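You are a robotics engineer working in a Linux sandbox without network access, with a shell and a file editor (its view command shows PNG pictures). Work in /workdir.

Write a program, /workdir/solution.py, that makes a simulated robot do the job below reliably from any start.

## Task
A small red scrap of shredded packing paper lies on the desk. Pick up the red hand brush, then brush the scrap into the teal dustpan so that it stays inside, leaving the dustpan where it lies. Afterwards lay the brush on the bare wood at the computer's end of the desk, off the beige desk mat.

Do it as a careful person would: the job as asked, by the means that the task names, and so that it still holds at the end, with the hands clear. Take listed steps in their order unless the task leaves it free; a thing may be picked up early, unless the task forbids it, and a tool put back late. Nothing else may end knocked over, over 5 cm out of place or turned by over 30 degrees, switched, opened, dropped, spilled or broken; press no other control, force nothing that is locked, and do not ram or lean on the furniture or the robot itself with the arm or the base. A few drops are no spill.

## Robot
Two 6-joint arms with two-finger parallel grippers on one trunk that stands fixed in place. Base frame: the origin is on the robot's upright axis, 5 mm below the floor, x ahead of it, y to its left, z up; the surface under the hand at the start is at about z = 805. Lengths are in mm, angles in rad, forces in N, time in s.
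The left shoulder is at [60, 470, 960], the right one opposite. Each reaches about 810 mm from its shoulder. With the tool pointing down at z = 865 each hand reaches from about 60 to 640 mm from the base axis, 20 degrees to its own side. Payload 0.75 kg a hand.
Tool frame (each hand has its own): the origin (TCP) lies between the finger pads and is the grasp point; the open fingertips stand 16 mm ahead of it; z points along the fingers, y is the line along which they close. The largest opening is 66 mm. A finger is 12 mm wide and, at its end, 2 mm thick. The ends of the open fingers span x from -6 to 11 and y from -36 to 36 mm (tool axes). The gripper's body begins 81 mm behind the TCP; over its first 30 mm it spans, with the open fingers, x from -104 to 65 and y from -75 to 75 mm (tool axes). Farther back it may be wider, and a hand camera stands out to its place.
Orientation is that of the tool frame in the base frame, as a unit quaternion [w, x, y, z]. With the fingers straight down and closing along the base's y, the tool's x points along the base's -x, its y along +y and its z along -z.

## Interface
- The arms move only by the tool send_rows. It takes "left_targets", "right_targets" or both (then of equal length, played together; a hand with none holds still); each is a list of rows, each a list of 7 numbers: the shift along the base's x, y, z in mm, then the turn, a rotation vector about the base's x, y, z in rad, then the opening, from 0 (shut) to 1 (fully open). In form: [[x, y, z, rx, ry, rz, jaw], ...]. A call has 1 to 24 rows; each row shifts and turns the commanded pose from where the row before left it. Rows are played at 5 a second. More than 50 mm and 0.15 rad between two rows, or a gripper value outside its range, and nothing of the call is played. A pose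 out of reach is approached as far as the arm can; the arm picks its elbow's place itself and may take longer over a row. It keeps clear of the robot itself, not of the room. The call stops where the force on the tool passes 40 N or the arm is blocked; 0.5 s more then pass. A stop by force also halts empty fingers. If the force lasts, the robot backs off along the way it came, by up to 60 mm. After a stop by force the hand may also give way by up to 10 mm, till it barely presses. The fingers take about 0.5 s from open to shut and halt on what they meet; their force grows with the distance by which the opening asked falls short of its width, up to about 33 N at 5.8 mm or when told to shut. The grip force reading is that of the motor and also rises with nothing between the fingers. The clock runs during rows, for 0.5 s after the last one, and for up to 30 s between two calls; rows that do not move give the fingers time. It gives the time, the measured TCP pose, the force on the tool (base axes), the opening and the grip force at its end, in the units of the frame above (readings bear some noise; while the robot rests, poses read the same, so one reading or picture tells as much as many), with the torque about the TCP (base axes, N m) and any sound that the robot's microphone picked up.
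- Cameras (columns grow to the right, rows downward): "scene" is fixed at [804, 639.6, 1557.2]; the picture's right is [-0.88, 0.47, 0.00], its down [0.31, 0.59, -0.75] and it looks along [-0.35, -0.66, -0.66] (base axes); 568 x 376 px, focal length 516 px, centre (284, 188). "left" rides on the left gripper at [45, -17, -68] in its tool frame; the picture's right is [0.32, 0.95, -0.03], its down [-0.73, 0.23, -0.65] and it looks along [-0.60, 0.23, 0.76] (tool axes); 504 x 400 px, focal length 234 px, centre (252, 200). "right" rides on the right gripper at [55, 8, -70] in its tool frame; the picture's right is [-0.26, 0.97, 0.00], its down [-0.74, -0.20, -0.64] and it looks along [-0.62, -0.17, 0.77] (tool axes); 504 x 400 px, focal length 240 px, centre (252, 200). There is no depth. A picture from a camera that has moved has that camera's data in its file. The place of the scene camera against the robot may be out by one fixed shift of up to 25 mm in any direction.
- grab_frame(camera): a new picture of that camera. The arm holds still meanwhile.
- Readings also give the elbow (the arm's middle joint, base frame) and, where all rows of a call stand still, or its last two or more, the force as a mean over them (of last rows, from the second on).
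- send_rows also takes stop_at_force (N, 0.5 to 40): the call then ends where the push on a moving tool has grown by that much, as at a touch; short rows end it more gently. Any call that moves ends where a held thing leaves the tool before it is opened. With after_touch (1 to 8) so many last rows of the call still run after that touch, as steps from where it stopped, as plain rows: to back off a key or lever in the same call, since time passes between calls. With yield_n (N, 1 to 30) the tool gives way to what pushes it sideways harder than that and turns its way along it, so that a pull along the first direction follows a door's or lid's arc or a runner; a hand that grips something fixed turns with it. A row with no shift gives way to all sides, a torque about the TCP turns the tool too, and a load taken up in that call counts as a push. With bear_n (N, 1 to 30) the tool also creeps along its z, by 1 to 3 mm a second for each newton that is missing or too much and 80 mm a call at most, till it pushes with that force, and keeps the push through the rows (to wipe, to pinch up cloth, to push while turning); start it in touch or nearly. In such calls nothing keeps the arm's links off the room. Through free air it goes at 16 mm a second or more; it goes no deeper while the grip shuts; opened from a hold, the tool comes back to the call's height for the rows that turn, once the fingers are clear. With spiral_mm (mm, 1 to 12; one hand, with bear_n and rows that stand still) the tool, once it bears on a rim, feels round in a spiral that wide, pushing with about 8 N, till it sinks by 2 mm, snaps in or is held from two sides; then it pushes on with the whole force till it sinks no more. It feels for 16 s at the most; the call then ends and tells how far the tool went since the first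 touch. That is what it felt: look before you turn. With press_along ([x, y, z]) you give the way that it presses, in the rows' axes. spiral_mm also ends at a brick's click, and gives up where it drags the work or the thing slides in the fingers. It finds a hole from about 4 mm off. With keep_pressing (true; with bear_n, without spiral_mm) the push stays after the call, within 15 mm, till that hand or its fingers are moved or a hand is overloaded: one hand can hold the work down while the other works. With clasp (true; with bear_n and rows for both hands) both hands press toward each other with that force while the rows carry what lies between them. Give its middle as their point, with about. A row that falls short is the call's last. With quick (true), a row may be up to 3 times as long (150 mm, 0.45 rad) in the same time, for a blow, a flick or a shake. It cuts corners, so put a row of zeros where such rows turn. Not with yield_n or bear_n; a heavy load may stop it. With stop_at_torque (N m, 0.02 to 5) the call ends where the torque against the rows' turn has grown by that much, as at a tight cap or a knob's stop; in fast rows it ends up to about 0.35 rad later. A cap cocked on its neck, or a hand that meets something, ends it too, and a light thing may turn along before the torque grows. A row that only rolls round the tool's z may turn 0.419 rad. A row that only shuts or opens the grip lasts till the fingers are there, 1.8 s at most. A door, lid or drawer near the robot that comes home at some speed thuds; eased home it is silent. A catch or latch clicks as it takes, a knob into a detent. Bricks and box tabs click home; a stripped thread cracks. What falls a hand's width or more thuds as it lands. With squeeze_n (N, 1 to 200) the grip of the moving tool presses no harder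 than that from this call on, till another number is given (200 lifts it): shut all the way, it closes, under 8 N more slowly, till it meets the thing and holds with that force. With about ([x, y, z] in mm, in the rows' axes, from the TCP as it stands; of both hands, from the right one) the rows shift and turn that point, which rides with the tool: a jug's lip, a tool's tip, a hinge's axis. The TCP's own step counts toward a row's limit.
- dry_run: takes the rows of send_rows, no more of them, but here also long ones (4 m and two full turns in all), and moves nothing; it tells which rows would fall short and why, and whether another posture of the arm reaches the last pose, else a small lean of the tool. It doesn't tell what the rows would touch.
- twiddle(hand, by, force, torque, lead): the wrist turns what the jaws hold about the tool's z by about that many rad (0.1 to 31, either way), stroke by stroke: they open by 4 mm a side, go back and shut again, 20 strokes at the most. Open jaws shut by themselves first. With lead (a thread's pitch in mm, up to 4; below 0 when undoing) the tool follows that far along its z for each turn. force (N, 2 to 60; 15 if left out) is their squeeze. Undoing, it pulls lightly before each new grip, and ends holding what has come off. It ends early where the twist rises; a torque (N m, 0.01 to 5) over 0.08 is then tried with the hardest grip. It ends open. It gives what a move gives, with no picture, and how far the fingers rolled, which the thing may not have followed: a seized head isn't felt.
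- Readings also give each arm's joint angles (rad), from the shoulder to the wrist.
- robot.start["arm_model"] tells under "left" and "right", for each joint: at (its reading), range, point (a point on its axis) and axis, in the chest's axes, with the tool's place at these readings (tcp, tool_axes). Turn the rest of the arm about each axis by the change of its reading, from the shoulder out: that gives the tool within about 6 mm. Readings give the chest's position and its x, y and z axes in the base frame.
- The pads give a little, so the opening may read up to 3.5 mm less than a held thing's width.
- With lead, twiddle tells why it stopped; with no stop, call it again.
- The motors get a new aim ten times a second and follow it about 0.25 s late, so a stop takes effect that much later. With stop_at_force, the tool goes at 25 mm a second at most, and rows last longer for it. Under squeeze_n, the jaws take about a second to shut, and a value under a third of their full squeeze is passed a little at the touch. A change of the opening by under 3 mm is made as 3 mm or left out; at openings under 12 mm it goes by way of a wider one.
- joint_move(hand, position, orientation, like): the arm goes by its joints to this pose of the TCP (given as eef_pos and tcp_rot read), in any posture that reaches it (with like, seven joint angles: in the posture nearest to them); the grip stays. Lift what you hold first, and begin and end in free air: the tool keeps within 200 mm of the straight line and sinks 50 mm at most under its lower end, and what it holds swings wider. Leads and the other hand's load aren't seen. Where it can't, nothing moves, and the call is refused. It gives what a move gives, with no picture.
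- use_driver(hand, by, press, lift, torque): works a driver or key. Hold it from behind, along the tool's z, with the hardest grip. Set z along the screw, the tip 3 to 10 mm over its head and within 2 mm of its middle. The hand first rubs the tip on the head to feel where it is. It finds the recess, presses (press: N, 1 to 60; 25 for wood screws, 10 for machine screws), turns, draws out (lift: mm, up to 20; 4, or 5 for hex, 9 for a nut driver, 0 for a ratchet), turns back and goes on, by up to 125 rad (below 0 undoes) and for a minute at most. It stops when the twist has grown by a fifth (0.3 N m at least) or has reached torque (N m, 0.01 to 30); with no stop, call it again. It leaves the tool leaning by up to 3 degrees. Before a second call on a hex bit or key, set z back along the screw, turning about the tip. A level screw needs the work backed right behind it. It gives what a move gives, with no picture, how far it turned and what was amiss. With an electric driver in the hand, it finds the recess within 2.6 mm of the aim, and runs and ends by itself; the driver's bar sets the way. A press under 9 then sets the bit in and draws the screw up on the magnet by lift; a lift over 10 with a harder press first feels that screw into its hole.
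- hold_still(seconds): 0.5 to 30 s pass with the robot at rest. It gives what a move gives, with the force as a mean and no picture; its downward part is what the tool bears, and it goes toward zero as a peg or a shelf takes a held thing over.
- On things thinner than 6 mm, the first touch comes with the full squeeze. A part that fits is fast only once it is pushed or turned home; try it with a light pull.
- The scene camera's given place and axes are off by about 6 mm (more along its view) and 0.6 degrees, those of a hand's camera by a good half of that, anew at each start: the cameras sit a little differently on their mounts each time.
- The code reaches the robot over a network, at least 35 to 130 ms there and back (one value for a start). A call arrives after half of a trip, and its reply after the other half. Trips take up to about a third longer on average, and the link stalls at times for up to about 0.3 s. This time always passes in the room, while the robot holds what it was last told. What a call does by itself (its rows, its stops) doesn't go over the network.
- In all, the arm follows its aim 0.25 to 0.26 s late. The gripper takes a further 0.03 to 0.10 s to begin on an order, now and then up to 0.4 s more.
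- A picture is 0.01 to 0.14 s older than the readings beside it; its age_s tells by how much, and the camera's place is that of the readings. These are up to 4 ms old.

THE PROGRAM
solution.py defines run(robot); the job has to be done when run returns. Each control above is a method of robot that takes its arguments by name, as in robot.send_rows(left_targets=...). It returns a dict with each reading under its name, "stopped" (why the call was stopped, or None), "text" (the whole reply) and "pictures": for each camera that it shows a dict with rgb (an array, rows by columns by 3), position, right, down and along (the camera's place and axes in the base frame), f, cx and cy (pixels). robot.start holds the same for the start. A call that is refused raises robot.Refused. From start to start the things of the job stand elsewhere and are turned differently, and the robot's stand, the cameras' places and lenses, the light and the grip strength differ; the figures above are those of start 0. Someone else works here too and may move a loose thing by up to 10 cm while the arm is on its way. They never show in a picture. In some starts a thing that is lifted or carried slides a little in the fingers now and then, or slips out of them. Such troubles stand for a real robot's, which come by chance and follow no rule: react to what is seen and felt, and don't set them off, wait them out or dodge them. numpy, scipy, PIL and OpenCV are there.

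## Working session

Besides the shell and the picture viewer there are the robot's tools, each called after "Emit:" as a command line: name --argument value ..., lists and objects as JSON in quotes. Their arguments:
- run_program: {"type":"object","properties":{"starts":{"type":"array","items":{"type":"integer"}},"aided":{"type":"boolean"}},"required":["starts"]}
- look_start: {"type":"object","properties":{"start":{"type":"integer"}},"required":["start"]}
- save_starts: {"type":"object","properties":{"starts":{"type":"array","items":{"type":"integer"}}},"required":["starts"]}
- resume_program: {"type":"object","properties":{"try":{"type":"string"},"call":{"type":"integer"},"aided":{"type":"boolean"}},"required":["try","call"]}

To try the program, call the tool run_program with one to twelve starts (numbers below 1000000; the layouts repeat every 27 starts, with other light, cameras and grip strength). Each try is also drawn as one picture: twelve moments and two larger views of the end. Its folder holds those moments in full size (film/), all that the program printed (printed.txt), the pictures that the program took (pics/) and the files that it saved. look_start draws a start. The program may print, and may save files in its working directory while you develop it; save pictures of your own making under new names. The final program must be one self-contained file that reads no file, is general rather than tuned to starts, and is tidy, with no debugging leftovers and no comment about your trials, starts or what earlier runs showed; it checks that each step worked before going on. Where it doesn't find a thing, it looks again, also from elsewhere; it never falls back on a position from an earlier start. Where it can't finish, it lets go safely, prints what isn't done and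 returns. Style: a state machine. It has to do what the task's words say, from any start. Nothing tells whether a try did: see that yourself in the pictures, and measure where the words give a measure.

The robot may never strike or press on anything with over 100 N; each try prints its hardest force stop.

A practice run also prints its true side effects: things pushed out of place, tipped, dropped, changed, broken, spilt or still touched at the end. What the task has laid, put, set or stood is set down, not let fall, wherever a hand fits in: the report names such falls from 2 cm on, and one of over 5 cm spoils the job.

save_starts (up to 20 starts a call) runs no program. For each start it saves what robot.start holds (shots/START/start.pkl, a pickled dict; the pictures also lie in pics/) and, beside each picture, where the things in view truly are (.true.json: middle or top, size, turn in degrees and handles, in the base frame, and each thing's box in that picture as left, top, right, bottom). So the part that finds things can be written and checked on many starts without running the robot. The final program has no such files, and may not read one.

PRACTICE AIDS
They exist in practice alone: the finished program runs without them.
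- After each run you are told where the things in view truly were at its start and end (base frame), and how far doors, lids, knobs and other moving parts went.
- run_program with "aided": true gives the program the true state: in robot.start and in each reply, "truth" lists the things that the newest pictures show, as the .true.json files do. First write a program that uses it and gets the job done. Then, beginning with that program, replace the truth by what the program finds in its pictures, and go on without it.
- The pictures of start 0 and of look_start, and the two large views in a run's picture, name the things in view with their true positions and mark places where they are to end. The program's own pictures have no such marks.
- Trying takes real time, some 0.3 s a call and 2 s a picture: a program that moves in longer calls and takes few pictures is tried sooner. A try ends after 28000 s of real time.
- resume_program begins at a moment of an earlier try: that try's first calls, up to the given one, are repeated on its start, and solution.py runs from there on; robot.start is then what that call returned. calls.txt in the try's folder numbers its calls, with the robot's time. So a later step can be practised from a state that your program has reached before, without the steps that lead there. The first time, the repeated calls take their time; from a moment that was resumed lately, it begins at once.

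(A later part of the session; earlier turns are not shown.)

```bash
cd /workdir && cat src/20_view.py src/30_world.py
```

```text
# ---------------------------------------------------------------- pictures

def loft(sections, chamfer):
    """The corners of a convex part, from its sections (x, half width, bottom, top)."""
    flat = 1 - chamfer
    ring = {(a * y, b * z) for y, z in ((1, flat), (flat, 1)) for a in (-1, 1) for b in (-1, 1)}
    return np.array([[x, y * half, (low + high + z * (high - low)) / 2]
                     for x, half, low, high in sections for y, z in sorted(ring)], float)


# The dustpan's origin is the middle of its lip, and x leads into it.
# The brush's origin, its tip, is the front edge of its bristles, and x leads ahead.
SHAPES = {
    "pan": [("teal", loft([(3, 122, 0, 2), (161, 122, 0, 47), (215, 122, 0, 48)], 0)),
            ("teal", loft([(206, 12, 32, 52), (333, 10, 44, 62), (341, 3, 52, 54)], 0.55)),
            ("dark", loft([(0, 121, 1, 1.5), (45, 121, 6, 7)], 0))],
    "brush": [("red", loft([(2, 13, 46, 59), (-35, 17, 45, 60), (-156, 17.5, 46, 58)], 0.3)),
              ("red", loft([(-133, 11.5, 48, 68), (-265, 10, 55, 78), (-278, 5, 63, 71)], 0.5))],
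}
TUFTS = [("straw", loft([(6, 22, 0, 48), (-156, 22, 0, 48)], 0))]


class View:
    """A picture of a hand's camera, split into the colours that matter."""

    def __init__(self, hand, picture, arms):
        self.hand = hand
        self.joints = {name: arm.joints for name, arm in arms.items()}
        axes = np.array([picture["right"], picture["down"], picture["along"]]).T
        self.mount = np.linalg.inv(arms[hand].measured) @ frame(Rotation.from_matrix(axes).as_matrix(), picture["position"])
        self.focal = picture["f"]
        self.centre = np.array([picture["cx"], picture["cy"]]) - 0.5
        rgb = cv2.GaussianBlur(np.asarray(picture["rgb"], np.float32), (0, 0), 0.7)
        value = rgb.max(2)
        grey = (value < 0.45 * np.percentile(value, 85)) & (np.ptp(rgb, axis=2) < 0.25 * value)
        if grey.sum() > 2000:
            cast = rgb[grey].mean(0)
            rgb *= cast.mean() / cast
        self.rgb = rgb
        self.white = np.percentile(rgb.max(2), 85)
        logs = np.log(rgb + 8)
        self.red, self.yellow = logs[..., 0] - logs[..., 1], logs[..., 1] - logs[..., 2]
        self.masks = {
            "teal": (self.red < -0.16) & (self.yellow > -0.1 + 0.2 * self.red),
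            "red": self.red - 0.5 * np.maximum(self.yellow, 0) > 0.36,
            "dark": (rgb.max(2) < 0.52 * self.white) & (np.abs(self.red) < 0.16),
        }
        self.outlines = {colour: self.outline(mask) for colour, mask in self.masks.items()}
        self.things, self.specks = set(), []    # that it has been found to show
        self.horizon = None                     # an edge beyond which things have moved since

    def project(self, points):
        """The pixels of points in the camera's frame."""
        return self.centre + self.focal * points[..., :2] / np.maximum(points[..., 2:], 10)

    def on_plane(self, camera, pixels, height):
        """Where the rays through pixels meet a level plane."""
        flat = (np.asarray(pixels, float) - self.centre) / self.focal
        rays = flat @ camera[:3, :2].T + camera[:3, 2]
        return camera[:2, 3] + rays[..., :2] * (height - camera[2, 3]) / np.minimum(rays[..., 2:], -0.05)

    @staticmethod
    def sample(image, pixels):
        pixels = pixels.astype(np.float32)
        return cv2.remap(image.astype(np.float32), pixels[..., 0], pixels[..., 1], cv2.INTER_LINEAR)

    def outline(self, mask):
        """Points and outward normals where a mask borders on something bright."""
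        contours = cv2.findContours(mask.astype(np.uint8), cv2.RETR_LIST, cv2.CHAIN_APPROX_NONE)[0]
        kept = [contour[::2, 0] for contour in contours if len(contour) > 50]
        if not kept:
            return np.zeros((0, 2)), np.zeros((0, 2))
        points = np.vstack(kept)
        slope = np.stack(np.gradient(cv2.GaussianBlur(mask.astype(np.float32), (0, 0), 1.5))[::-1], -1)
        normals = -slope[points[:, 1], points[:, 0]]
        normals /= length(normals)[:, None] + 1e-6
        offsets = np.linspace(-2, 3, 11)
        profile = self.sample(self.rgb, points[:, None] + offsets[:, None] * normals[:, None])
        inner, outer = profile[:, :1], profile[:, -1:]
        contrast = ((outer - inner) ** 2).sum(2)
        share = np.clip(((profile - inner) * (outer - inner)).sum(2) / (contrast + 1), 0, 1)
        points = points + normals * (3.25 - 0.5 * share.sum(1))[:, None]
        clear = (outer.max((1, 2)) > 0.52 * self.white) & (contrast[:, 0] > (0.2 * self.white) ** 2)
        return points[clear], normals[clear]

    def silhouette(self, shape, pose):
        image = np.zeros(self.red.shape, np.uint8)
        for _, corners in shape:
            cv2.fillConvexPoly(image, cv2.convexHull(self.project(apply(pose, corners)).round().astype(np.int32)), 1)
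        return image

    def hide(self, shape, pose, colours):
        """Forget the outlines of these colours where a shape stands before them."""
        zone = cv2.dilate(self.silhouette(shape, pose), np.ones((15, 15), np.uint8))
        for colour in colours:
            points, normals = self.outlines[colour]
            kept = self.sample(zone, points[None])[0] == 0 if len(points) else []
            self.outlines[colour] = points[kept], normals[kept]

    def match(self, shape, colour, pose):
        """Pair each outline point with the nearest edge of a shape that faces the same way.

        Gives the distances to those edges, their parts across the edges, and how those
        parts change with a step of the shape.
        """
        points, normals = self.outlines[colour]
        hulls = [corners[cv2.convexHull(self.project(apply(pose, corners)).astype(np.float32),
                                        returnPoints=False)[:, 0]]
                 for part_colour, corners in shape if part_colour == colour]
        starts = apply(pose, np.vstack(hulls))
        ends = apply(pose, np.vstack([np.roll(hull, -1, 0) for hull in hulls]))
        edges = self.project(ends) - self.project(starts)
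        outward = edges[:, ::-1] * [1, -1] / (length(edges)[:, None] + 1e-6)
        offset = points[:, None] - self.project(starts)
        along = np.clip((offset * edges).sum(2) / (length(edges) ** 2 + 1e-6), 0, 1)
        distance = length(offset - along[..., None] * edges) + 1e3 * (normals @ outward.T < 0.8)
        each, nearest = np.arange(len(points)), distance.argmin(1)
        starts, ends, outward = starts[nearest], ends[nearest], outward[nearest]
        share = along[each, nearest, None]
        share = share * starts[:, 2:] / (share * starts[:, 2:] + (1 - share) * ends[:, 2:])
        spots = starts + share * (ends - starts)
        depth = np.maximum(spots[:, 2:], 10)
        pull = (np.c_[outward, -(outward * spots[:, :2] / depth).sum(1)] * self.focal / depth) @ pose[:3, :3]
        slope = np.c_[pull, np.cross(apply(np.linalg.inv(pose), spots), pull)]
        return distance[each, nearest], (offset[each, nearest] * outward).sum(1), slope

    def fit(self, shape, pose, spread):
        """Fit a shape to the outlines, from a pose in the camera's frame with that covariance."""
        step, stiffness = np.zeros(6), np.linalg.inv(spread)
        colour = shape[0][0]
        for gate in (45, 35, 25, 18, 12, 8, 6, 4, 3, 3):
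            information, force = np.zeros((6, 6)), -stiffness @ step
            for each in {part[0] for part in shape} if gate <= 6 else [colour]:
                distance, error, slope = self.match(shape, each, pose @ nudge(step))
                weight = np.maximum(1 - (distance / gate) ** 2, 0) ** 2 / max(2.0, gate / 3) ** 2
                information += slope.T * weight @ slope
                force += slope.T * weight @ error
            step = step + np.linalg.solve(information + stiffness, force)
        pose = pose @ nudge(step)
        hits = (self.match(shape, colour, pose)[0] < 2).sum()
        zone = cv2.dilate(self.silhouette(shape, pose), np.ones((25, 25), np.uint8))
        nearby = self.sample(zone, self.outlines[colour][0][None]).sum() if hits else 1
        hull = cv2.convexHull(self.project(apply(pose, np.vstack([part[1] for part in shape]))).astype(np.float32))
        return Fit(step, information, hits, hits / max(nearby, 1), 2.2 * hits / cv2.arcLength(hull, True),
                   np.sqrt(step @ stiffness @ step))


@dataclass
class Fit:
    step: np.ndarray
    information: np.ndarray
    hits: int           # outline points that lie on the shape
    agreement: float    # their share of the outline points round about
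    coverage: float     # the share of the shape's outline that they cover
    surprise: float     # the step, in standard deviations

    @property
    def good(self):
        return self.hits >= 30 and self.agreement > 0.6 and self.surprise < 7


# ---------------------------------------------------------------- what is known

def pan_floor(local):
    """The height of the dustpan's ramp and floor at points of its own frame."""
    depth, across = local[..., 0], local[..., 1]
    return np.where(depth < 45, depth * 0.17, 5.0) * ((depth > 0) & (depth < 215) & (np.abs(across) < 122))


def crosses_lip(before, after):
    return (before[..., 0] < 4) & (after[..., 0] > 4) & (np.abs(after[..., 1]) < 122)


def pan_room(local, height):
    """How far points are from the dustpan's walls and handle, or how deep in them. Height above them counts double."""
    depth, across, height = (np.asarray(part, np.float32) for part in (local[..., 0], np.abs(local[..., 1]), height))
    room = np.inf
    for first, last, inner, outer, top in ((0, 215, 119, 123, np.clip(0.29 * depth + 1, 2, 48)),
                                           (196, 215, 0, 123, 48), (206, 342, 0, 12, 62)):
        beside = np.sqrt((depth - np.clip(depth, first, last)) ** 2 + (across - np.clip(across, inner, outer)) ** 2)
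        room = np.minimum(room, np.where((beside < 5) & (height < top), height - top, np.maximum(beside, 2 * (height - top))))
    return room


@dataclass
class Edge:
    """A straight border of the bare wood."""

    inward: np.ndarray
    offset: float

    def room(self, points):
        return points[..., :2] @ self.inward - self.offset


@dataclass
class Scrap:
    place: np.ndarray
    half: np.ndarray    # from its middle to one end
    contrast: float = 0.0
    lens: np.ndarray = None     # from where it was seen

    @property
    def plain(self):
        """Whether it was seen whole and beyond doubt."""
        return length(self.half) > 9 and self.contrast > 0.23

    def extent(self, way):
        return np.abs(way @ self.half) + 2.5


class World:
    """A Kalman filter over the errors of arms and cameras and the places of things."""

    SPREADS = {
        "left": [0.02, 0.012, 0.012, 0.04, 0.04, 0.03], "left camera": [3.5] * 3 + [0.006] * 3,
        "right": [0.02, 0.012, 0.012, 0.04, 0.04, 0.03], "right camera": [3.5] * 3 + [0.006] * 3,
        "shake": [0.7] * 3 + [0.002] * 3,       # of a single picture
        "desk": [12],                           # height
        "pan": [30, 30, 10],                    # x, y, heading
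        "brush": [30, 30, 10, 1.5],             # x, y, heading, height over the desk
        "grip": [4, 1.5, 3, 1.0, 2.0],          # the TCP in the brush's frame, its skew and lean
        "rise": [3],                            # of the held brush's tip over the desk
    }
    WOOD_WIDTH = 435    # from the mat to the end of the desk
    OVERHANG = 35       # of the shelf, over the foot of what stands at the back

    def __init__(self, arms):
        self.arms = arms
        ends = np.cumsum([len(spread) for spread in self.SPREADS.values()])
        self.index = {name: slice(end - len(spread), end) for (name, spread), end in zip(self.SPREADS.items(), ends)}
        self.state, self.covariance = np.zeros(ends[-1]), np.zeros((ends[-1], ends[-1]))
        for name in self.SPREADS:
            self.reset(name, 0)
        self.reset("desk", 802)
        self.known = set()
        self.held = False
        self.front = self.mat = self.back = self.flank = self.shelf = self.end = None

    def __getitem__(self, name):
        return self.state[self.index[name]]

    def reset(self, name, value):
        block = self.index[name]
        self.state[block] = value
        self.covariance[block] = self.covariance[:, block] = 0
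        self.loosen(name, self.SPREADS[name])

    def loosen(self, name, spread):
        self.covariance[self.index[name], self.index[name]] += np.diag(np.square(spread))

    @property
    def desk(self):
        return self["desk"][0]

    def tool(self, hand, joints):
        return self.arms[hand].forward(joints + self[hand])

    def camera(self, view):
        tool = self.tool(view.hand, view.joints[view.hand])
        return tool @ view.mount @ nudge(self[view.hand + " camera"] + self["shake"])

    def in_pan(self, points):
        x, y, heading = self["pan"]
        (cosine, sine), ahead, left = direction(heading), points[..., 0] - x, points[..., 1] - y
        return np.stack([cosine * ahead + sine * left, cosine * left - sine * ahead], -1)

    def from_pan(self, local):
        x, y, heading = self["pan"]
        return np.asarray(local) @ direction([heading, heading + 90]) + [x, y]

    def lip(self):
        return self.from_pan([[0, -122], [0, 122]])

    def wood_room(self, points):
        return np.min([edge.room(points) for edge in (self.front, self.mat, self.back, self.end)], 0)

    def box_room(self, points):
        """How far points are from the box at the back and the shelf's leg. On the box's other side the wood goes on."""
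        before, beside = self.back.room(points), self.flank.room(points)
        room = np.where(np.minimum(before, beside) > 0, np.hypot(before, beside), np.maximum(before, beside))
        leg = np.maximum(self.shelf.room(points) + self.OVERHANG, self.mat.room(points) - 90)
        return np.min([room, before + 70, leg], 0)

    def floor(self, points):
        return np.maximum(pan_floor(self.in_pan(points)), 3.0 * (self.mat.room(points) < 0))

    def plate_room(self, points):
        """How far points, given with their heights over the desk, are from the plate that carries the arms."""
        return np.maximum(points[..., 0] - 180, points[..., 2] + self.desk - 836)

    def skew(self):
        return attitude(self["grip"][3], 0, self["grip"][4])

    def held_brush(self, joints):
        """The pose of the brush that hinges in the left hand with its tip on the desk."""
        tool = self.tool("left", joints)
        axes, lever = tool[:3, :3] @ DOWN, self.skew() @ self["grip"][:3]
        up = axes[2]
        cosine, sine = up[0] * lever[0] + up[2] * lever[2], up[0] * lever[2] - up[2] * lever[0]
        height = tool[2, 3] - self.desk - self["rise"][0] - up[1] * lever[1]
        swing = np.arctan2(sine, cosine) - np.arccos(np.clip(height / np.hypot(sine, cosine), -1, 1))
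        rotation = axes @ attitude(0, np.degrees(swing)) @ self.skew()
        return frame(rotation, tool[:3, 3] - rotation @ self["grip"][:3])

    def pose(self, thing, view=None):
        if thing == "brush" and self.held:
            return self.held_brush(view.joints["left"] if view else self.arms["left"].joints)
        x, y, heading, *height = self[thing]
        return frame(attitude(heading), [x, y, self.desk + sum(height)])

    def relative(self, thing, view):
        return np.linalg.inv(self.camera(view)) @ self.pose(thing, view)

    def measure(self, thing, view):
        """Fit a thing near its expected place. Gives the fit and the estimate that would follow."""
        pose = self.relative(thing, view)
        back = np.linalg.inv(pose)
        slope = np.zeros((6, len(self.state)))
        for k in range(len(self.state)):
            self.state[k] += 1e-4
            slope[:, k] = difference(back @ self.relative(thing, view), np.eye(4)) / 1e-4
            self.state[k] -= 1e-4
        wobble = [0.5, 0.5, 0.5, 0.02, 0.006, 0.004] if thing == "brush" else [0.5] * 3 + [0.002] * 3
        spread = slope @ self.covariance @ slope.T + np.diag(np.square(wobble))
        fit = view.fit(SHAPES[thing], pose, spread)
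        gain = self.covariance @ slope.T @ np.linalg.inv(spread)
        learnt = spread - np.linalg.inv(np.linalg.inv(spread) + fit.information)
        return fit, (self.state + gain @ fit.step, self.covariance - gain @ learnt @ gain.T)

    def guesses(self, thing, view):
        """Places on the desk at which a thing would best cover the patches of its colour."""
        shape, camera = SHAPES[thing], self.camera(view)
        mask, back = view.masks[shape[0][0]], np.linalg.inv(camera)
        worth = np.where(mask, 1.0, np.where(view.masks["dark"], -0.05, -0.7)).astype(np.float32)
        middle = np.vstack([part[1] for part in shape[:2]]).mean(0) * [0.6 if thing == "pan" else 0.8, 0, 0.8]
        _, _, stats, centres = cv2.connectedComponentsWithStats(mask.astype(np.uint8))
        places = view.on_plane(camera, centres, self.desk + middle[2])
        patches = [k for k in np.argsort(-stats[:, 4]) if k and stats[k, 4] > 200 and 200 < length(places[k]) < 850]
        ranked = []
        for k in patches[:2]:
            for heading in range(-180, 180, 15):
                rotation, tries = attitude(heading), []
                for shift in [(x, y, 0) for x in (-70, -35, 0, 35, 70) for y in ((-50, 0, 50) if thing == "pan" else (0,))]:
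                    x, y = places[k] - (rotation @ (middle + shift))[:2]
                    cover = view.silhouette(shape, back @ frame(rotation, [x, y, self.desk]))
                    tries.append((float(np.vdot(worth, cover)), x, y, heading))
                ranked.append(max(tries))
        return [guess[1:] for guess in sorted(ranked, reverse=True)[:6] if guess[0] > 0]

    def search(self, thing, view):
        """Look for a thing all over a picture. Gives the best sure fit, if any, and its estimate."""
        before, block, found = (self.state, self.covariance), self.index[thing], []
        last, guesses = self[thing][:3], self.guesses(thing, view)
        if guesses and thing in self.known:
            guesses += [last + [*70 * direction(way), 0] for way in range(0, 360, 60)] + [last]
        for guess in guesses:
            self.state, self.covariance = before[0].copy(), before[1].copy()
            self.reset(thing, guess if thing == "pan" else [*guess, 1.5])
            self[thing][:3] = self.measure(thing, view)[1][0][block][:3]
            fit, after = self.measure(thing, view)
            move = after[0][block][:3] - last
            near = thing in self.known and length(move[:2]) < 130 and abs(wrap(move[2])) < 35
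            pinned = fit.hits >= 55 and np.diag(after[1])[block].max() < 5 ** 2
            if fit.good and fit.agreement > 0.85 and (fit.coverage > 0.4 or near and pinned):
                found.append((fit, after))
        self.state, self.covariance = before
        return max(found, key=lambda entry: entry[0].hits, default=(None, None))

    def learn(self, view):
        """Take in a picture, and note in it what it shows."""
        self.reset("shake", 0)
        for hand in self.arms:
            self.loosen(hand, [0.0005] * 6)
        if self.held:
            self.reset("rise", self.floor(self.pose("brush", view)[:2, 3]))
            self.loosen("grip", [0.7, 0.1, 0.4, 0.1, 0.3])
        for thing in ("brush", "pan"):
            if thing == "pan" and "brush" in self.known:
                view.hide(SHAPES["brush"] + TUFTS, self.relative("brush", view), ("teal", "dark"))
            fit, after = self.measure(thing, view) if thing in self.known else (None, None)
            good = fit is not None and fit.good
            if not (good and fit.agreement > 0.9 and fit.surprise < 4.5 or thing == "brush" and self.held):
                rival, elsewhere = self.search(thing, view)
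                if rival and (not good or rival.hits > 1.1 * fit.hits or rival.surprise < fit.surprise - 3):
                    good, after = True, elsewhere
            if good:
                self.state, self.covariance = after
                view.things.add(thing)
        self.known |= view.things
        view.specks = self.specks(view) if self.mat else []

    def wood_seen(self, view, places):
        """How much like bare wood places of the desk look in a picture, and which of them it shows."""
        back = np.linalg.inv(self.camera(view))
        hidden = np.any([*view.masks.values(), view.silhouette(SHAPES["pan"], self.relative("pan", view))], 0)

        def at(image, points):
            spots = apply(back, np.concatenate([points, np.full(points.shape[:-1] + (1,), self.desk)], -1))
            return view.sample(image, view.project(spots)) * (spots[..., 2] > 50)

        ring = self.from_pan(direction(np.arange(0, 360, 2.0)) * [[[150]], [[170]], [[190]]] + [105, 0])
        warmth, hue = view.red + view.yellow, view.red - view.yellow
        usable = (at(~hidden, ring) > 0.99) & (at(warmth, ring) > 0.2)
        if usable.sum() < 20:
            return np.zeros((2, *places.shape[:-1]))
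        wood = np.clip((warmth / np.median(at(warmth, ring)[usable]) - 0.55) / 0.25, 0, 1)
        wood *= np.clip(2 - np.abs(hue - np.median(at(hue, ring)[usable])) / 0.07, 0, 1)
        current = view.horizon.room(places) > 4 if view.horizon else 1
        return current * at(wood * ~hidden, places), current * (at(~hidden, places) + 0.15 * at(view.masks["dark"], places))

    def map_desk(self, views):
        """Find the desk's front edge, the mat's edge and the foot of what stands at the back."""
        self.reset("shake", 0)
        middle, ticks = self.from_pan([105, 0]), np.arange(-450, 451, 2.0)
        places = middle + np.stack(np.meshgrid(ticks, ticks), -1)
        wood, shown = np.sum([self.wood_seen(view, places) for view in views], 0)
        wood = np.where(shown > 0.1, np.minimum(1.5 * wood / np.maximum(shown, 0.1), 1), np.nan)

        def best_edge(heading, nearest, farthest, span):
            inward, along = direction([heading, heading + 90])
            offsets = np.arange(-farthest - 8, -nearest + 8, 1.0)
            points = offsets[:, None, None] * inward + np.arange(*span, 3.0)[:, None] * along
            strip = ndimage.correlate1d(View.sample(wood, (points + 450) / 2), np.ones(7) / 7, axis=0)
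            support = 3 * np.nansum(strip[8:] - strip[:-8], 1)
            return support.max(), Edge(inward, middle @ inward + offsets[4 + support.argmax()])

        corners = [(best_edge(heading, 100, 420, (-120, 330)), best_edge(heading - 90, 120, 420, (-250, 250)))
                   for heading in np.arange(-15, 15.1, 0.5)]
        front, mat = max(corners, key=lambda corner: corner[0][0] + corner[1][0])
        ahead = bearing(front[1].inward)
        back = max((best_edge(ahead + 180 + skew, 100, 400, (-170, 70)) for skew in range(-12, 13)),
                   key=lambda edge: edge[0])
        if front[0] < 90 or mat[0] < 70 or back[0] < 40:
            return False
        self.front, self.mat, self.back = front[1], mat[1], back[1]
        foot = np.linalg.solve([self.mat.inward, self.back.inward], [self.mat.offset + 200, self.back.offset])
        self.shelf = self.shelf or Edge(-self.front.inward, -foot @ self.front.inward + self.OVERHANG)
        self.end = Edge(-self.mat.inward, -self.mat.offset - self.WOOD_WIDTH)
        support, flank = best_edge(bearing(self.back.inward) + 90, -130, 100, self.back.room(middle) + [8, 40])
        self.flank = flank if support > 15 else Edge(flank.inward, 1000)
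        return True

    def specks(self, view):
        """The specks of a picture that are redder than all around them, have a scrap's shape and lie on the desk."""
        camera = self.camera(view)
        redness = cv2.GaussianBlur(view.red - 0.5 * np.maximum(view.yellow, 0), (0, 0), 0.9)
        dark_red = redness - 0.3 * cv2.GaussianBlur(np.log(view.rgb[..., 1] + 8), (0, 0), 0.9)
        excess = cv2.morphologyEx(dark_red, cv2.MORPH_TOPHAT, cv2.getStructuringElement(cv2.MORPH_ELLIPSE, (13, 13)))
        labels, _ = ndimage.label(excess > 0.11, np.ones((3, 3)))
        barred = cv2.dilate(view.silhouette(SHAPES["brush"], self.relative("brush", view)), np.ones((5, 5), np.uint8))
        barred = np.pad(barred[4:-4, 4:-4], 4, constant_values=1)
        grey = view.masks["dark"] | (view.red + view.yellow < 0.1) & ~view.masks["teal"]
        found = []
        for label in np.flatnonzero(np.bincount(labels.ravel()) >= 14)[1:]:
            speck = labels == label
            pixels = np.argwhere(speck & (excess > 0.35 * excess[speck].max()))[:, ::-1]
            height = self.desk + 2 + self.floor(view.on_plane(camera, pixels.mean(0), self.desk + 3))
            points = view.on_plane(camera, pixels, height)
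            place = points.mean(0)
            on_desk = min(self.front.room(place) - 4, self.box_room(place) + 3, self.mat.room(place) + 120,
                          self.end.room(place) + 10) > 0
            if not on_desk or len(pixels) < 8 or barred[speck].mean() > 0.15:
                continue
            variances, axes = np.linalg.eigh(np.cov(points.T))
            width, size = np.sqrt(12 * np.abs(variances))
            distance = cv2.distanceTransform((~speck).astype(np.uint8), cv2.DIST_L2, 3)
            ring = (distance > 2) & (distance < 5)
            stand_out = np.mean([image[speck].max() - np.percentile(image[ring], 90) for image in (redness, dark_red)])
            contrast = stand_out / (0.8 - min(np.median(redness[ring]), 0.1))
            # The ramp is the only grey ground; elsewhere a speck in grey is a slit in one of the hands.
            on_ramp = (np.abs(self.in_pan(place) - [22, 0]) < [32, 125]).all()
            if max(14, 1.6 * width) < size < 36 and contrast > 0.2 and (on_ramp or grey[ring].mean() < 0.6):
                found.append(Scrap(place, axes[:, 1] * size / 2, contrast, camera[:3, 3]))
        return found
```

```bash
cd /workdir && cat src/40_plan.py
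```

```text
# ---------------------------------------------------------------- plans

# A stance of the held brush is (x, y, heading, pitch, lean), with x and y those of its tip.
# A style of stroke is (bearing from the heading and pitch, both at its start and at its end; lean;
# how far the scrap is to lie ahead of the tip; run-up; follow-through; risk). The scrap is
# pushed by the side of the bristles, pushed by their front, or drawn along under them.
STYLES = np.array(
    [(side * first, side * last, low, high, -side * 22, ahead - 0.35 * max(88 - first, 0), 22 if high == low else 17, 0.9 * high - 16,
      risk + pitch_risk + max(88 - first, 0) * high / 80)
     for side in (1, -1)
     for first, last, risk in ((66, 66, 0.8), (77, 77, 0), (88, 88, 0), (100, 100, 0), (112, 112, 0.5), (112, 88, 0.3),
                               (124, 100, 1.0))
     for low, high, ahead, pitch_risk in ((2.5, 2.5, -20, 0.2), (4, 4, -27, 0), (6.5, 6.5, -20, 0.1), (10, 10, -16, 0.4),
                                          (14, 14, -13, 1.0), (17, 17, -11, 2.5), (2.5, 9, -20, 0.5), (2.5, 14, -18, 1.0))
     if first > 80 or high == low and (first > 70 or high < 5)]
    + [(angle, angle, pitch, pitch, 0, 0, 16, -6, risk + pitch_risk)
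       for angle, risk in ((-22, 1.6), (-15, 0.8), (-8, 0.6), (0, 0.5), (8, 0.6), (15, 0.8), (22, 1.6))
       for pitch, pitch_risk in ((12, 0), (18, 0.5))]
    + [(angle, angle, 22, 22, 0, -12, 32, 0, 0.9 + abs(angle - 180) / 25) for angle in (155, 167, 180, 193, 205)])

BRISTLES = np.array([(x, y, 0) for x in (0, -8, -16, -24, -33, -43, -54, -66, -79, -93, -107, -121, -135, -150)
                     for y in (-13, 13)] + [(0, -4, 0), (0, 4, 0)], float)
STOCK = np.array([(x, side * y, z) for x, y, z in ((2, 13, 45), (2, 13, 60), (-20, 16, 45), (-45, 17, 45), (-75, 17, 45))
                  for side in (-1, 1)], float)
SPINE = np.array([(x, 0, z) for x in range(0, -280, -15) for z in (15, 50)], float)
GRIPPER = np.array([(x, side * y, z) for x, y, z in ((65, 55, -81), (-104, 75, -111)) for side in (-1, 1)], float)
BULK = np.array([(0, 0, -20, 45), (0, 0, -110, 85), (-115, 0, -115, 60), (0, 0, -200, 60)], float)   # balls round a hand
TILTS = np.arange(-10, 71, 10.0)

# The places, in the dustpan's frame, from one to another of which the scrap is swept.
STATIONS = np.array([(depth, side * across) for depth in (-75, -48, -32, -22, -15, 38, 84, 98, 115, 180, 255, 300, 380)
                     for across in (8, 24, 45, 66, 84, 100, 146, 160, 178) for side in (-1, 1)], float)


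def hazard(room):
    """What little room costs, counted in strokes."""
    return 4 * np.exp(-np.maximum(room, -8) / 4) + np.maximum(-8 - room, 0)


def between(start, end, step):
    """Points from one to another, at most a step apart in each coordinate."""
    return np.linspace(start, end, int(np.max(np.abs(np.subtract(end, start)) / step)) + 2)


def course_of(start, end, count):
    """The stances of strokes. The pitch changes late, when the scrap is over the lip."""
    shares = np.linspace(np.zeros_like(start), 1, count)
    return start + (end - start) * shares ** [1, 1, 1, 1.5, 1]


def best_stance(places, angles, cost):
    place, angle = np.unravel_index(cost.argmin(), cost.shape)
    return np.r_[places[place, 0], angles[angle]]


def aimed(rotation, mount, spot, height, column=0.0, row=-0.35):
    """Tool poses at a height over a spot that put it at a place in the picture, given in focal lengths."""
    sight = np.stack(np.broadcast_arrays(column, row, 1.0), -1) @ mount[:3, :3].T
    lens, ray = rotation @ mount[:3, 3], (rotation @ sight[..., None])[..., 0]
    return frame(rotation, spot + ray * ((height + lens[..., 2]) / np.minimum(ray[..., 2], -0.1))[..., None] - lens)


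def pushed_lie(lie, heading, sideways, distance):
    """The scrap's bearing after a push. It turns to lie along the bristles, unless their side clamps it end on."""
    push = heading + 90 * sideways
    off = wrap(2 * (lie - push)) / 2
    turned = 2 * np.degrees(np.arctan(np.clip(np.tan(np.radians(off / 2)) * np.exp(distance / 17), -1, 1)))
    return push + np.where(sideways & (np.abs(off) < 35), off, turned)


@dataclass
class Stroke:
    """One stroke, or many in arrays."""

    scrap: np.ndarray
    target: np.ndarray
    start: np.ndarray
    end: np.ndarray
    slant: float    # of its way from the heading
    lie: float      # the bearing in which it leaves the scrap
    risk: float

    def __getitem__(self, index):
        return Stroke(*(field[index] for field in vars(self).values()))


class Planner:
    """Finds strokes that lead the scrap into the dustpan, and ways for the brush between them."""

    FREE_MAT = 105      # farther onto the mat stands the mouse
    DEPTH = 115         # to which the scrap is swept into the dustpan
    ENTRY = (0, -100)   # where it crosses a lip that faces away from the robot

    def __init__(self, world):
        self.world = world
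        self.failures = []
        self.at_least = np.zeros(len(STATIONS))     # the cost from each station on, by earlier searches

    def placed(self, place, angles, points):
        """Points of the brush at stances, with their heights over the desk."""
        tip = np.concatenate([place, self.world.floor(place)[..., None]], -1)
        return tip[..., None, :] + points @ np.swapaxes(attitude(*np.moveaxis(angles, -1, 0)), -1, -2)

    def hand_risks(self, place, angles):
        """The risk to the hand at stances, for each tilt that it can take about the hinge."""
        world = self.world
        tcp = self.placed(place, angles, world["grip"][None, :3])
        axes = attitude(angles[..., :1], -TILTS, angles[..., 2:]) @ DOWN
        corners = tcp[..., None, :] + GRIPPER @ np.swapaxes(axes, -1, -2)
        low = corners[..., :2, :]
        under = (low[..., 2] - 17, world.plate_room(low) - 35, pan_room(world.in_pan(low), low[..., 2]) - 20,
                 np.maximum(world.mat.room(low) + self.FREE_MAT, low[..., 2] - 50))
        rooms = (*world.arms["left"].rooms(tcp + [0, 0, world.desk], axes[..., 2]), np.min(under, (0, -1)),
                 world.plate_room(tcp) - 40, world.shelf.room(corners).min(-1))
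        return sum(map(hazard, rooms)) + ((TILTS - 20) / 80) ** 2

    def hand(self, stance):
        """The pose of the left tool that gives the brush a stance."""
        risks = self.hand_risks(stance[:2], stance[2:])
        tilt = np.average(TILTS, weights=np.exp((risks.min() - risks) / 0.05))
        rotation = attitude(*stance[2:]) @ self.world.skew().T @ attitude(0, -stance[3] - tilt) @ DOWN
        return raised(frame(rotation, self.placed(stance[:2], stance[2:], self.world["grip"][None, :3])[0]), self.world.desk)

    def risk(self, place, angles, trailing=False):
        """The risk of stances: to strike something, to leave the desk or to be out of reach.

        Bristles that trail sideways ride a little way up the dustpan's walls, most easily at their low front.
        """
        world = self.world
        body = self.placed(place, angles, np.vstack([BRISTLES, STOCK]))
        depth, across = np.moveaxis(world.in_pan(place), -1, 0)
        # The bristles bend only sideways, so end on they would catch the lip and shove the dustpan.
        lip = np.maximum(np.maximum(np.abs(depth) - 12, np.abs(across) - 130),
                         np.abs(wrap(angles[..., 0] - world["pan"][2])) - 44)
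        bristle, local = np.arange(body.shape[-2]) < len(BRISTLES), world.in_pan(body)
        ride = np.multiply.outer(trailing, bristle) * np.clip(33 - 0.25 * local[..., 0], 9, 15)
        give = 12 * np.sin(np.radians(angles[..., :1])) ** 2 * bristle
        rooms = (pan_room(local, body[..., 2] + 3 + ride).min(-1) - 4, (world.box_room(body) + give).min(-1), lip,
                 world.front.room(place) - 14, world.end.room(place) - 14, world.plate_room(body).min(-1) - 6,
                 np.maximum(world.mat.room(body) + self.FREE_MAT, 2 * (body[..., 2] - 40)).min(-1))
        return sum(map(hazard, rooms)) + self.hand_risks(place, angles).min(-1)

    def heel_room(self, places, angles):
        """How high the rear bristles stay over the dustpan's ramp."""
        bristles = self.placed(places, angles, BRISTLES[10:28:2] * [1, 0, 0])
        return (bristles[..., 2] - pan_floor(self.world.in_pan(bristles))).min(-1)

    def scrap_costs(self, start, ends):
        """What straight ways for the scrap cost, the brush aside."""
        world = self.world
        points, distance = np.linspace(start, ends, 60)[2:], length(ends - start)
        local = world.in_pan(points)
        rooms = (pan_room(local, 0) - 14, world.front.room(points) - 22, world.end.room(points) - 22,
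                 world.mat.room(points) - 15, world.box_room(points) - 18)
        slant = wrap(bearing((ends - start).T) - world["pan"][2])
        cost = 1 + distance / 400 + sum(map(hazard, rooms)).max(0) + crosses_lip(local[0], local[-1]) * (slant / 60) ** 2
        return np.where((distance > 18) & (distance < 300), cost, np.inf)

    def candidates(self, scrap, targets):
        """Strokes of all styles to the targets, with their risk of losing the scrap, and the numbers of their targets."""
        course = bearing((targets - scrap.place).T)
        headings = wrap(course[:, None] - STYLES[:, 0])
        number, style = np.nonzero((headings > -115) & (headings < 30))
        first, last, low, high, lean, ahead, run_up, through, risk = STYLES[style].T
        heading, way, target = headings[number, style], direction(course[number]), targets[number]
        distance = length(target - scrap.place)
        lie = pushed_lie(bearing(scrap.half), heading, lean != 0, distance)
        lead = np.where(pan_floor(self.world.in_pan(target)) > 0, -3, 12 * np.abs((direction(lie) * way).sum(1)))
        start, end = (np.c_[scrap.place + way * progress[:, None] - ahead[:, None] * direction(turned), turned, pitch, lean]
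                      for progress, turned, pitch in ((-run_up - scrap.extent(way), heading, low),
                                                      (distance + through - lead, heading + first - last, high)))
        drift = np.tan(np.radians(np.maximum(np.abs(first) - 15, 0) * (np.abs(first) < 45))) * distance
        end_on = (lean == 0) & (scrap.extent(direction(heading + 90)) < 8)
        risk = risk * (0.6 + distance / 250) + (drift / 8) ** 2 + 1.5 * end_on
        for place, failure in self.failures:
            if length(place - scrap.place) < 30:
                risk += 1.5 * np.exp(-length((start - failure.start)[:, 2:] / [20, 10, 20]) - np.abs(failure.slant - first) / 40)
        return Stroke(np.broadcast_to(scrap.place, target.shape), target, start, end, first, lie, risk), number

    def lies_badly(self, lie, heading):
        """Whether a scrap that lies so would jam at the lip: before a brush that goes heel first, it has to lead with one end."""
        inward = wrap(heading - self.world["pan"][2])
        angle = np.sign(inward) * (lie - self.world["pan"][2] - 90) % 180
        return (np.abs(inward) > 90) & ((angle < 14) | (angle > 128))

    def ramp_risk(self, scrap, strokes):
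        """What the dustpan's ramp adds to the risk of strokes.

        Its lip is a small step, over which the scrap is rolled by a low brush that lies nearly
        along it. End on, the bristles would catch the lip or the top of the ramp.
        """
        axis, before = self.world["pan"][2], self.world.in_pan(scrap.place)
        heading, pitch, lean = strokes.start[:, 2:].T
        lie = pushed_lie(bearing(scrap.half), heading, lean != 0, max(-before[0] - scrap.extent(direction(axis)), 0))
        skew = np.maximum(np.abs(wrap(heading - axis)) - 90, 0)
        at_lip = (0.4 * np.maximum(pitch - 4, 0) + pitch * skew / 70 + np.maximum(skew - 25, 0) ** 2 / 60
                  + 3 * self.lies_badly(lie, heading))
        after = self.world.in_pan(strokes.target)
        end_on = (lean == 0) * (pan_floor(after) > 0) * (2.5 + 6 * (np.abs(strokes.slant) > 90))
        return np.where(crosses_lip(before, after), at_lip + 2 * end_on, 3 * (strokes.end[:, 3] > pitch) + end_on)

    def strokes(self, scrap, targets):
        """The best strokes to the targets. Gives the target's number, whether the scrap will lie badly, and the stroke."""
        strokes, number = self.candidates(scrap, targets)
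        heading, _, lean = strokes.start[:, 2:].T
        depth, across = self.world.in_pan(strokes.target).T
        outcome = 2 * number + (self.lies_badly(strokes.lie, heading) & (depth < 0) & (np.abs(across) < 110))
        trailing = (lean != 0) & (np.abs(strokes.slant) > 80)
        places, angles = np.split(course_of(strokes.start, strokes.end, 14), [2], -1)
        strokes.risk += self.ramp_risk(scrap, strokes)
        order = np.lexsort((strokes.risk + self.risk(places[[0, 6, -1]], angles[[0, 6, -1]], trailing).max(0), outcome))
        promising = order[np.arange(len(order)) - np.searchsorted(outcome[order], outcome[order]) < 8]
        strokes, outcome, places, angles = strokes[promising], outcome[promising], places[:, promising], angles[:, promising]
        on_heel = (self.heel_room(places, angles) < -4.5).mean(0)
        strokes.risk += self.risk(places, angles, trailing[promising]).max(0) + 4 * on_heel
        for kind in np.unique(outcome):
            yield kind // 2, kind % 2, strokes[np.where(outcome == kind, strokes.risk, np.inf).argmin()]

    def route(self, scrap):
        """The cheapest chain of strokes that ends in the dustpan, with its cost."""
        nodes, (depth, across) = self.world.from_pan(STATIONS), STATIONS.T
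        goals = (depth > 80) & (depth <= self.DEPTH) & (np.abs(across) < 80)
        shallow = np.where(goals, (self.DEPTH - depth) / 40 + (across / 130) ** 2, pan_floor(STATIONS) > 0)
        ways = np.array([self.scrap_costs(start, nodes) + shallow for start in [*nodes, scrap.place]])
        to_go = np.where(goals, 0, np.inf)
        for _ in range(8):
            to_go = np.minimum(to_go, (ways[:-1] + 0.8 + to_go).min(1))
        to_go = np.maximum(to_go, self.at_least)
        settled, queue, count = np.full((len(nodes), 2), np.inf), [(0, 0, 0, -1, 0, [])], itertools.count(1)
        while queue:
            _, _, cost, node, badly, chain = heapq.heappop(queue)
            if chain:
                if goals[node]:
                    self.at_least = np.maximum(self.at_least, cost - settled[:, 0] - 1)
                    return cost, chain
                if settled[node, :badly + 1].min() < np.inf:
                    continue
                settled[node, badly] = cost
                scrap = Scrap(nodes[node], 12 * direction(chain[-1].lie))
            outlook = np.where(settled[:, 0] < np.inf, np.inf, ways[node] + to_go)
            useful = np.flatnonzero(outlook < outlook.min() + 7)
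            for k, badly, stroke in self.strokes(scrap, nodes[useful]) if len(useful) else ():
                total = cost + ways[node, useful[k]] + stroke.risk
                heapq.heappush(queue, (total + to_go[useful[k]], next(count), total, useful[k], badly, chain + [stroke]))
        raise Trouble("no stroke leads into the dustpan")

    def straightening(self, start):
        """Upright stances before a stroke in which bent front bristles spring straight: on the heel, or to and fro."""
        upright = np.r_[start[:4], 0]
        drawn_back = upright - np.r_[14 * direction(start[2]), 0, 0, 0]
        for stances in ([np.r_[start[:3], -1, 0]], [drawn_back, upright] * 3, [upright]):
            if self.risk(stances[0][:2], stances[0][2:]) < self.risk(start[:2], start[2:]) + 1.5 and \
                    self.heel_room(stances[0][:2], stances[0][2:]) > -4:
                return stances
        return []

    def legs(self, stroke, shift):
        """The stances of a stroke whose start is shifted, in legs that are short just past the lip."""
        before, after = self.world.in_pan(np.array([stroke.scrap, stroke.target]))
        stances = course_of(stroke.start + shift, stroke.end, len(between(stroke.start, stroke.end, 2)))
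        depths = self.world.in_pan(stances[:, :2] - stroke.end[:2] + stroke.target)[:, 0]
        halts = [(depths < depth).sum() for depth in (9, 20, 33, 50) if crosses_lip(before, after) and depth < after[0] - 8]
        return [stances[:1]] + [leg[::-8][::-1] for leg in np.split(stances[5:], np.array(halts, int) - 5) if len(leg)]

    def withdrawal(self, stroke):
        """The stances after a stroke that free the scrap and then draw the tip back to let the camera see it."""
        end = stroke.end
        back, heelward = (np.r_[direction(way), 0, 0, 0] for way in (bearing(stroke.scrap - stroke.target), end[2] + 180))
        options = []
        for distance, retreat, steeper, share in itertools.product((22, 32, 45, 60), (0, 50 * bool(end[4])), (0, 6, 14), (-1.25, 0, 1)):
            free = np.r_[end[:3], end[3] + steeper, share * end[4]] + distance * back
            stances = np.vstack([np.linspace(end, free, 3)[1], np.linspace(free, free + retreat * heelward, 4)])
            risks = self.risk(stances[:, :2], stances[:, 2:]) + 3 * self.hooks(stances[:, :2], stances[:, 2:])
            options.append((risks.mean() + risks[-1] + 0.4 * share + steeper / 50 + 12 / distance + max(80 - distance - retreat, 0) / 15,
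                            stances[[1, -1]]))
        return min(options, key=lambda option: option[0])[1]

    def hooks(self, place, angles):
        """Whether the bristles may hook behind the top of the ramp: steep ones do, unless they lean toward the lip."""
        heading, pitch, lean = np.moveaxis(angles, -1, 0)
        depth, across = np.moveaxis(self.world.in_pan(place), -1, 0)
        outward = lean * np.sin(np.radians(self.world["pan"][2] - heading))
        steep = (depth > 0) & (depth < 65) & (np.abs(across) < 122) & (pitch > 6) & (outward < 19)
        return steep | (self.heel_room(place, angles) < 1)

    def drag_risk(self, place, angles, scrap):
        """The risk of stances on the way from one stroke to the next."""
        world = self.world
        bristles = self.placed(place, angles, BRISTLES)
        scrap_room = np.maximum(length(bristles[..., :2] - scrap.place) - 16, 3 * (bristles[..., 2] - 12)).min(-1)
        return (3 * self.risk(place, angles) + hazard(scrap_room / 2) + 10 * self.hooks(place, angles) + np.abs(angles[..., 1]) / 200
                + np.maximum(5 - world.mat.room(place), 0) / 20 + np.maximum(80 - world.front.room(place), 0) / 100)

    def transfer(self, start, goal, scrap):
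        """Stances that drag the brush from one to another, round the scrap and the dustpan's walls."""
        world = self.world
        corners = np.array([start[:2], goal[:2], world.from_pan([0, 0])]) - goal[:2]
        xs, ys = (goal[k] + 10 * np.arange(corners[:, k].min() // 10 - 8, corners[:, k].max() // 10 + 10) for k in (0, 1))
        headings = np.arange(goal[2] % 10 - 120, 30, 10)
        places = np.stack(np.meshgrid(xs, ys, indexing="ij"), -1)
        outward = 28 * np.sign(np.sin(np.radians(world["pan"][2] - start[2])))
        layers = [(max(start[3], 4), start[4]), goal[3:], (5, 0), (14, 0), (26, 0), (14, outward), (26, outward)]
        angles = np.array([[(heading, *layer) for layer in layers] for heading in headings])
        cost = np.stack([self.drag_risk(places[:, :, None], fan, scrap) for fan in angles], 2)
        node, last = ((*(np.abs(ticks - value).argmin() for ticks, value in zip((xs, ys, headings), stance)), layer)
                      for layer, stance in enumerate((start, goal)))
        steps = 0.25 * length((np.stack(np.indices((3, 3, 3)), -1) - 1) * [1, 1, 1.5])
        switch = 0.8
        to_go = np.full(cost.shape, np.inf)
        to_go[last] = 0
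        for _ in range(300):
            stepped = ndimage.grey_erosion(to_go, structure=-steps[..., None], mode="nearest")
            better = cost + np.minimum(stepped, to_go.min(-1, keepdims=True) + switch)
            if not (better < np.minimum(to_go, to_go[node])).any():
                break
            to_go = np.minimum(to_go, better)
        padded, path = np.pad(to_go, 1, constant_values=np.inf)[..., 1:], [start]
        while node != last:
            if len(path) > 300:
                raise Trouble("there is no way for the brush")
            x, y, heading, layer = node
            around = padded[x:x + 3, y:y + 3, heading:heading + 3, layer] + steps
            if around.min() < to_go[x, y, heading].min() + switch:
                node = (*np.add(node[:3], np.unravel_index(around.argmin(), around.shape)) - 1, layer)
            else:
                node = (x, y, heading, to_go[x, y, heading].argmin())
            path.append(np.r_[places[node[:2]], angles[node[2:]]])
        return [*ndimage.uniform_filter1d(np.array(path), 3, axis=0, mode="nearest")[1:-1], goal]

    def shove(self, distance):
        """Two stances between which the brush's nose pushes the box back from the lip."""
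        world, way = self.world, -self.world.back.inward
        places = world.from_pan(self.ENTRY) + np.arange(10, 50, 2.0)[:, None, None] * way
        angles = np.array([(bearing(way) + skew, pitch, 0) for skew in range(-20, 21, 5) for pitch in (12, 15, 18, 21)])
        start = best_stance(places, angles, self.risk(places, angles))
        room = world.box_room(self.placed(start[:2], start[2:], STOCK)).min()
        return start, start + np.r_[(room + distance) * way, 0, 0, 0]

    def aside(self, stance, suspects, lens):
        """A stance on open wood in which the brush is well out of the lines from a camera to some places."""
        world = self.world
        ticks = np.arange(-240, 241, 20.0)
        places = stance[:2] + np.stack(np.meshgrid(ticks, ticks), -1).reshape(-1, 1, 2)
        angles = np.array([(heading, 0, 0) for heading in np.arange(-100, 21, 10.0)])
        spine = self.placed(places, angles, SPINE[:22:4])[..., None, :2]
        sight = np.linspace(suspects, (suspects + lens[:2]) / 2, 4).reshape(-1, 2)
        rooms = (length(spine - sight).min((-2, -1)) - 40, world.front.room(places) - 80, world.end.room(places) - 80,
                 world.back.room(places) - 80, world.mat.room(places) - 30, pan_room(world.in_pan(places), 0) - 30)
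        cost = (3 * self.risk(places, angles) + sum(hazard(room / 3) for room in rooms)
                + length(places - stance[:2]) / 300 + np.abs(angles[:, 0] + 80) / 40)
        return best_stance(places, angles, cost)

    def resting_place(self):
        """The stance on the bare wood in which the brush is best clear of everything."""
        world = self.world
        ticks = np.arange(-330, 331, 10.0)
        places = world.from_pan([105, 0]) + np.stack(np.meshgrid(ticks, ticks), -1).reshape(-1, 1, 2)
        angles = np.array([(heading, 0, 0) for heading in np.arange(-105, 21, 3.0)])
        body = self.placed(places, angles, np.linspace([0, 0, 0], [-278, 0, 0], 12))
        local = world.in_pan(body)
        ramp = length(local - np.clip(local, [0, -122], [200, 122]))
        rooms = (np.minimum(pan_room(local, 0), ramp) - 24, world.mat.room(body) - 40, world.front.room(body) - 35,
                 world.end.room(body) - 45, world.back.room(body) - 40)
        cost = sum(hazard(room.min(-1) / 2) for room in rooms) + self.hand_risks(places, angles).min(-1)
        return best_stance(places, angles, cost)

    def view_costs(self, tools, spot, mount, stance, left_tools, shunned):
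        """What it costs to look at a spot from poses of the right tool.

        The left tool will pass through the given poses and leave the brush in that stance.
        The camera keeps away from the shunned places.
        """
        world, arm, radii = self.world, self.world.arms["right"], BULK[:, 3]
        cameras, bulk, now = tools @ mount, apply(tools, BULK[:, :3]), apply(world.tool("right", arm.aim), BULK[:, :3])
        lenses = cameras[:, :3, 3]
        brush = self.placed(stance[:2], stance[2:], SPINE) + [0, 0, world.desk]
        left = apply(np.array(left_tools), BULK[:, :3])

        def gap(points, balls):
            return (length(points[..., None, :] - balls) - radii).min(-1)

        wanted = np.vstack([spot, apply(world.pose("pan"), SHAPES["pan"][0][1]), brush[1:20:2]])
        points = apply(np.linalg.inv(cameras), wanted)
        x, y = np.moveaxis(points[..., :2] / np.maximum(points[..., 2:], 10), -1, 0)
        rays = points @ mount[:3, :3].T
        by_fingers = mount[:3, 3] + rays * (9 - mount[0, 3]) / np.minimum(rays[..., :1], -1)
        margin = np.min([0.95 - np.abs(x), 0.75 - np.abs(y),
                         np.maximum(by_fingers[..., 2] - 25, 2 * (24 - np.abs(by_fingers[..., 1]))) / 150], 0)
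        rise = np.arange(8, 200, 8.0)
        sight = spot + rise[:, None] * ((lenses - spot) / (lenses - spot)[:, 2:])[:, None]
        free = np.min([pan_room(world.in_pan(sight), rise).min(1), gap(sight, left[-1]).min(1),
                       length(sight[:, :12, None] - brush).min((1, 2)) - 20], 0)
        rooms = (np.min(arm.rooms(tools[:, :3, 3], tools[:, :3, 2]), 0) - 12,
                 (world.end.room(bulk) + 45 - radii).min(1), (world.shelf.room(bulk) - radii).min(1),
                 (bulk[..., 2] - radii).min(1) - world.desk - 125,
                 (gap(np.linspace(now, bulk, 5)[1:], left[0]) - radii).min((0, 2)) - 20,
                 np.min([gap(bulk, balls) - radii for balls in left], (0, 2)) - 20)
        cost = 5 * sum(map(hazard, rooms)) + hazard(np.maximum(free / 2, -2)) + hazard(np.maximum(60 * margin[:, 0], -4))
        cost += 2 * (length(lenses - spot) ** 2 / (lenses - spot)[:, 2] / 400) ** 2 + 3 * (margin[:, 1:] < 0).mean(1)
        way = length(bulk - now).max(1)
        return cost + 0.3 * (way > 1) + way / 400 + sum(4 * np.exp(-length(lenses - place) / 60) for place in shunned)

    def viewpoints(self, place, mount, *around):
        """Poses of the right tool from which its camera sees a place, the best first."""
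        spot, chance = np.r_[place, self.world.desk], np.random.default_rng(0)
        low, high = np.array([(-120, 110), (-50, 50), (-45, 45), (190, 300), (-0.55, 0.55), (-0.6, 0.2)]).T

        def rated(settings):
            tools = aimed(attitude(*settings.T[:3]) @ DOWN, mount, spot, *settings.T[3:])
            return tools, self.view_costs(tools, spot, mount, *around)

        settings = chance.uniform(low, high, (2500, 6))
        settings = settings[rated(settings)[1].argsort()[:20]]
        for spread in (0.12, 0.06, 0.03):
            variants = np.clip(settings + spread * (high - low) * chance.normal(size=(25, 20, 6)), low, high)
            variants[0] = settings
            settings = variants[rated(variants.reshape(-1, 6))[1].reshape(25, 20).argmin(0), range(20)]
        tools = np.concatenate([[self.world.tool("right", self.world.arms["right"].aim)], rated(settings)[0]])
        return tools[self.view_costs(tools, spot, mount, *around).argsort()]
```

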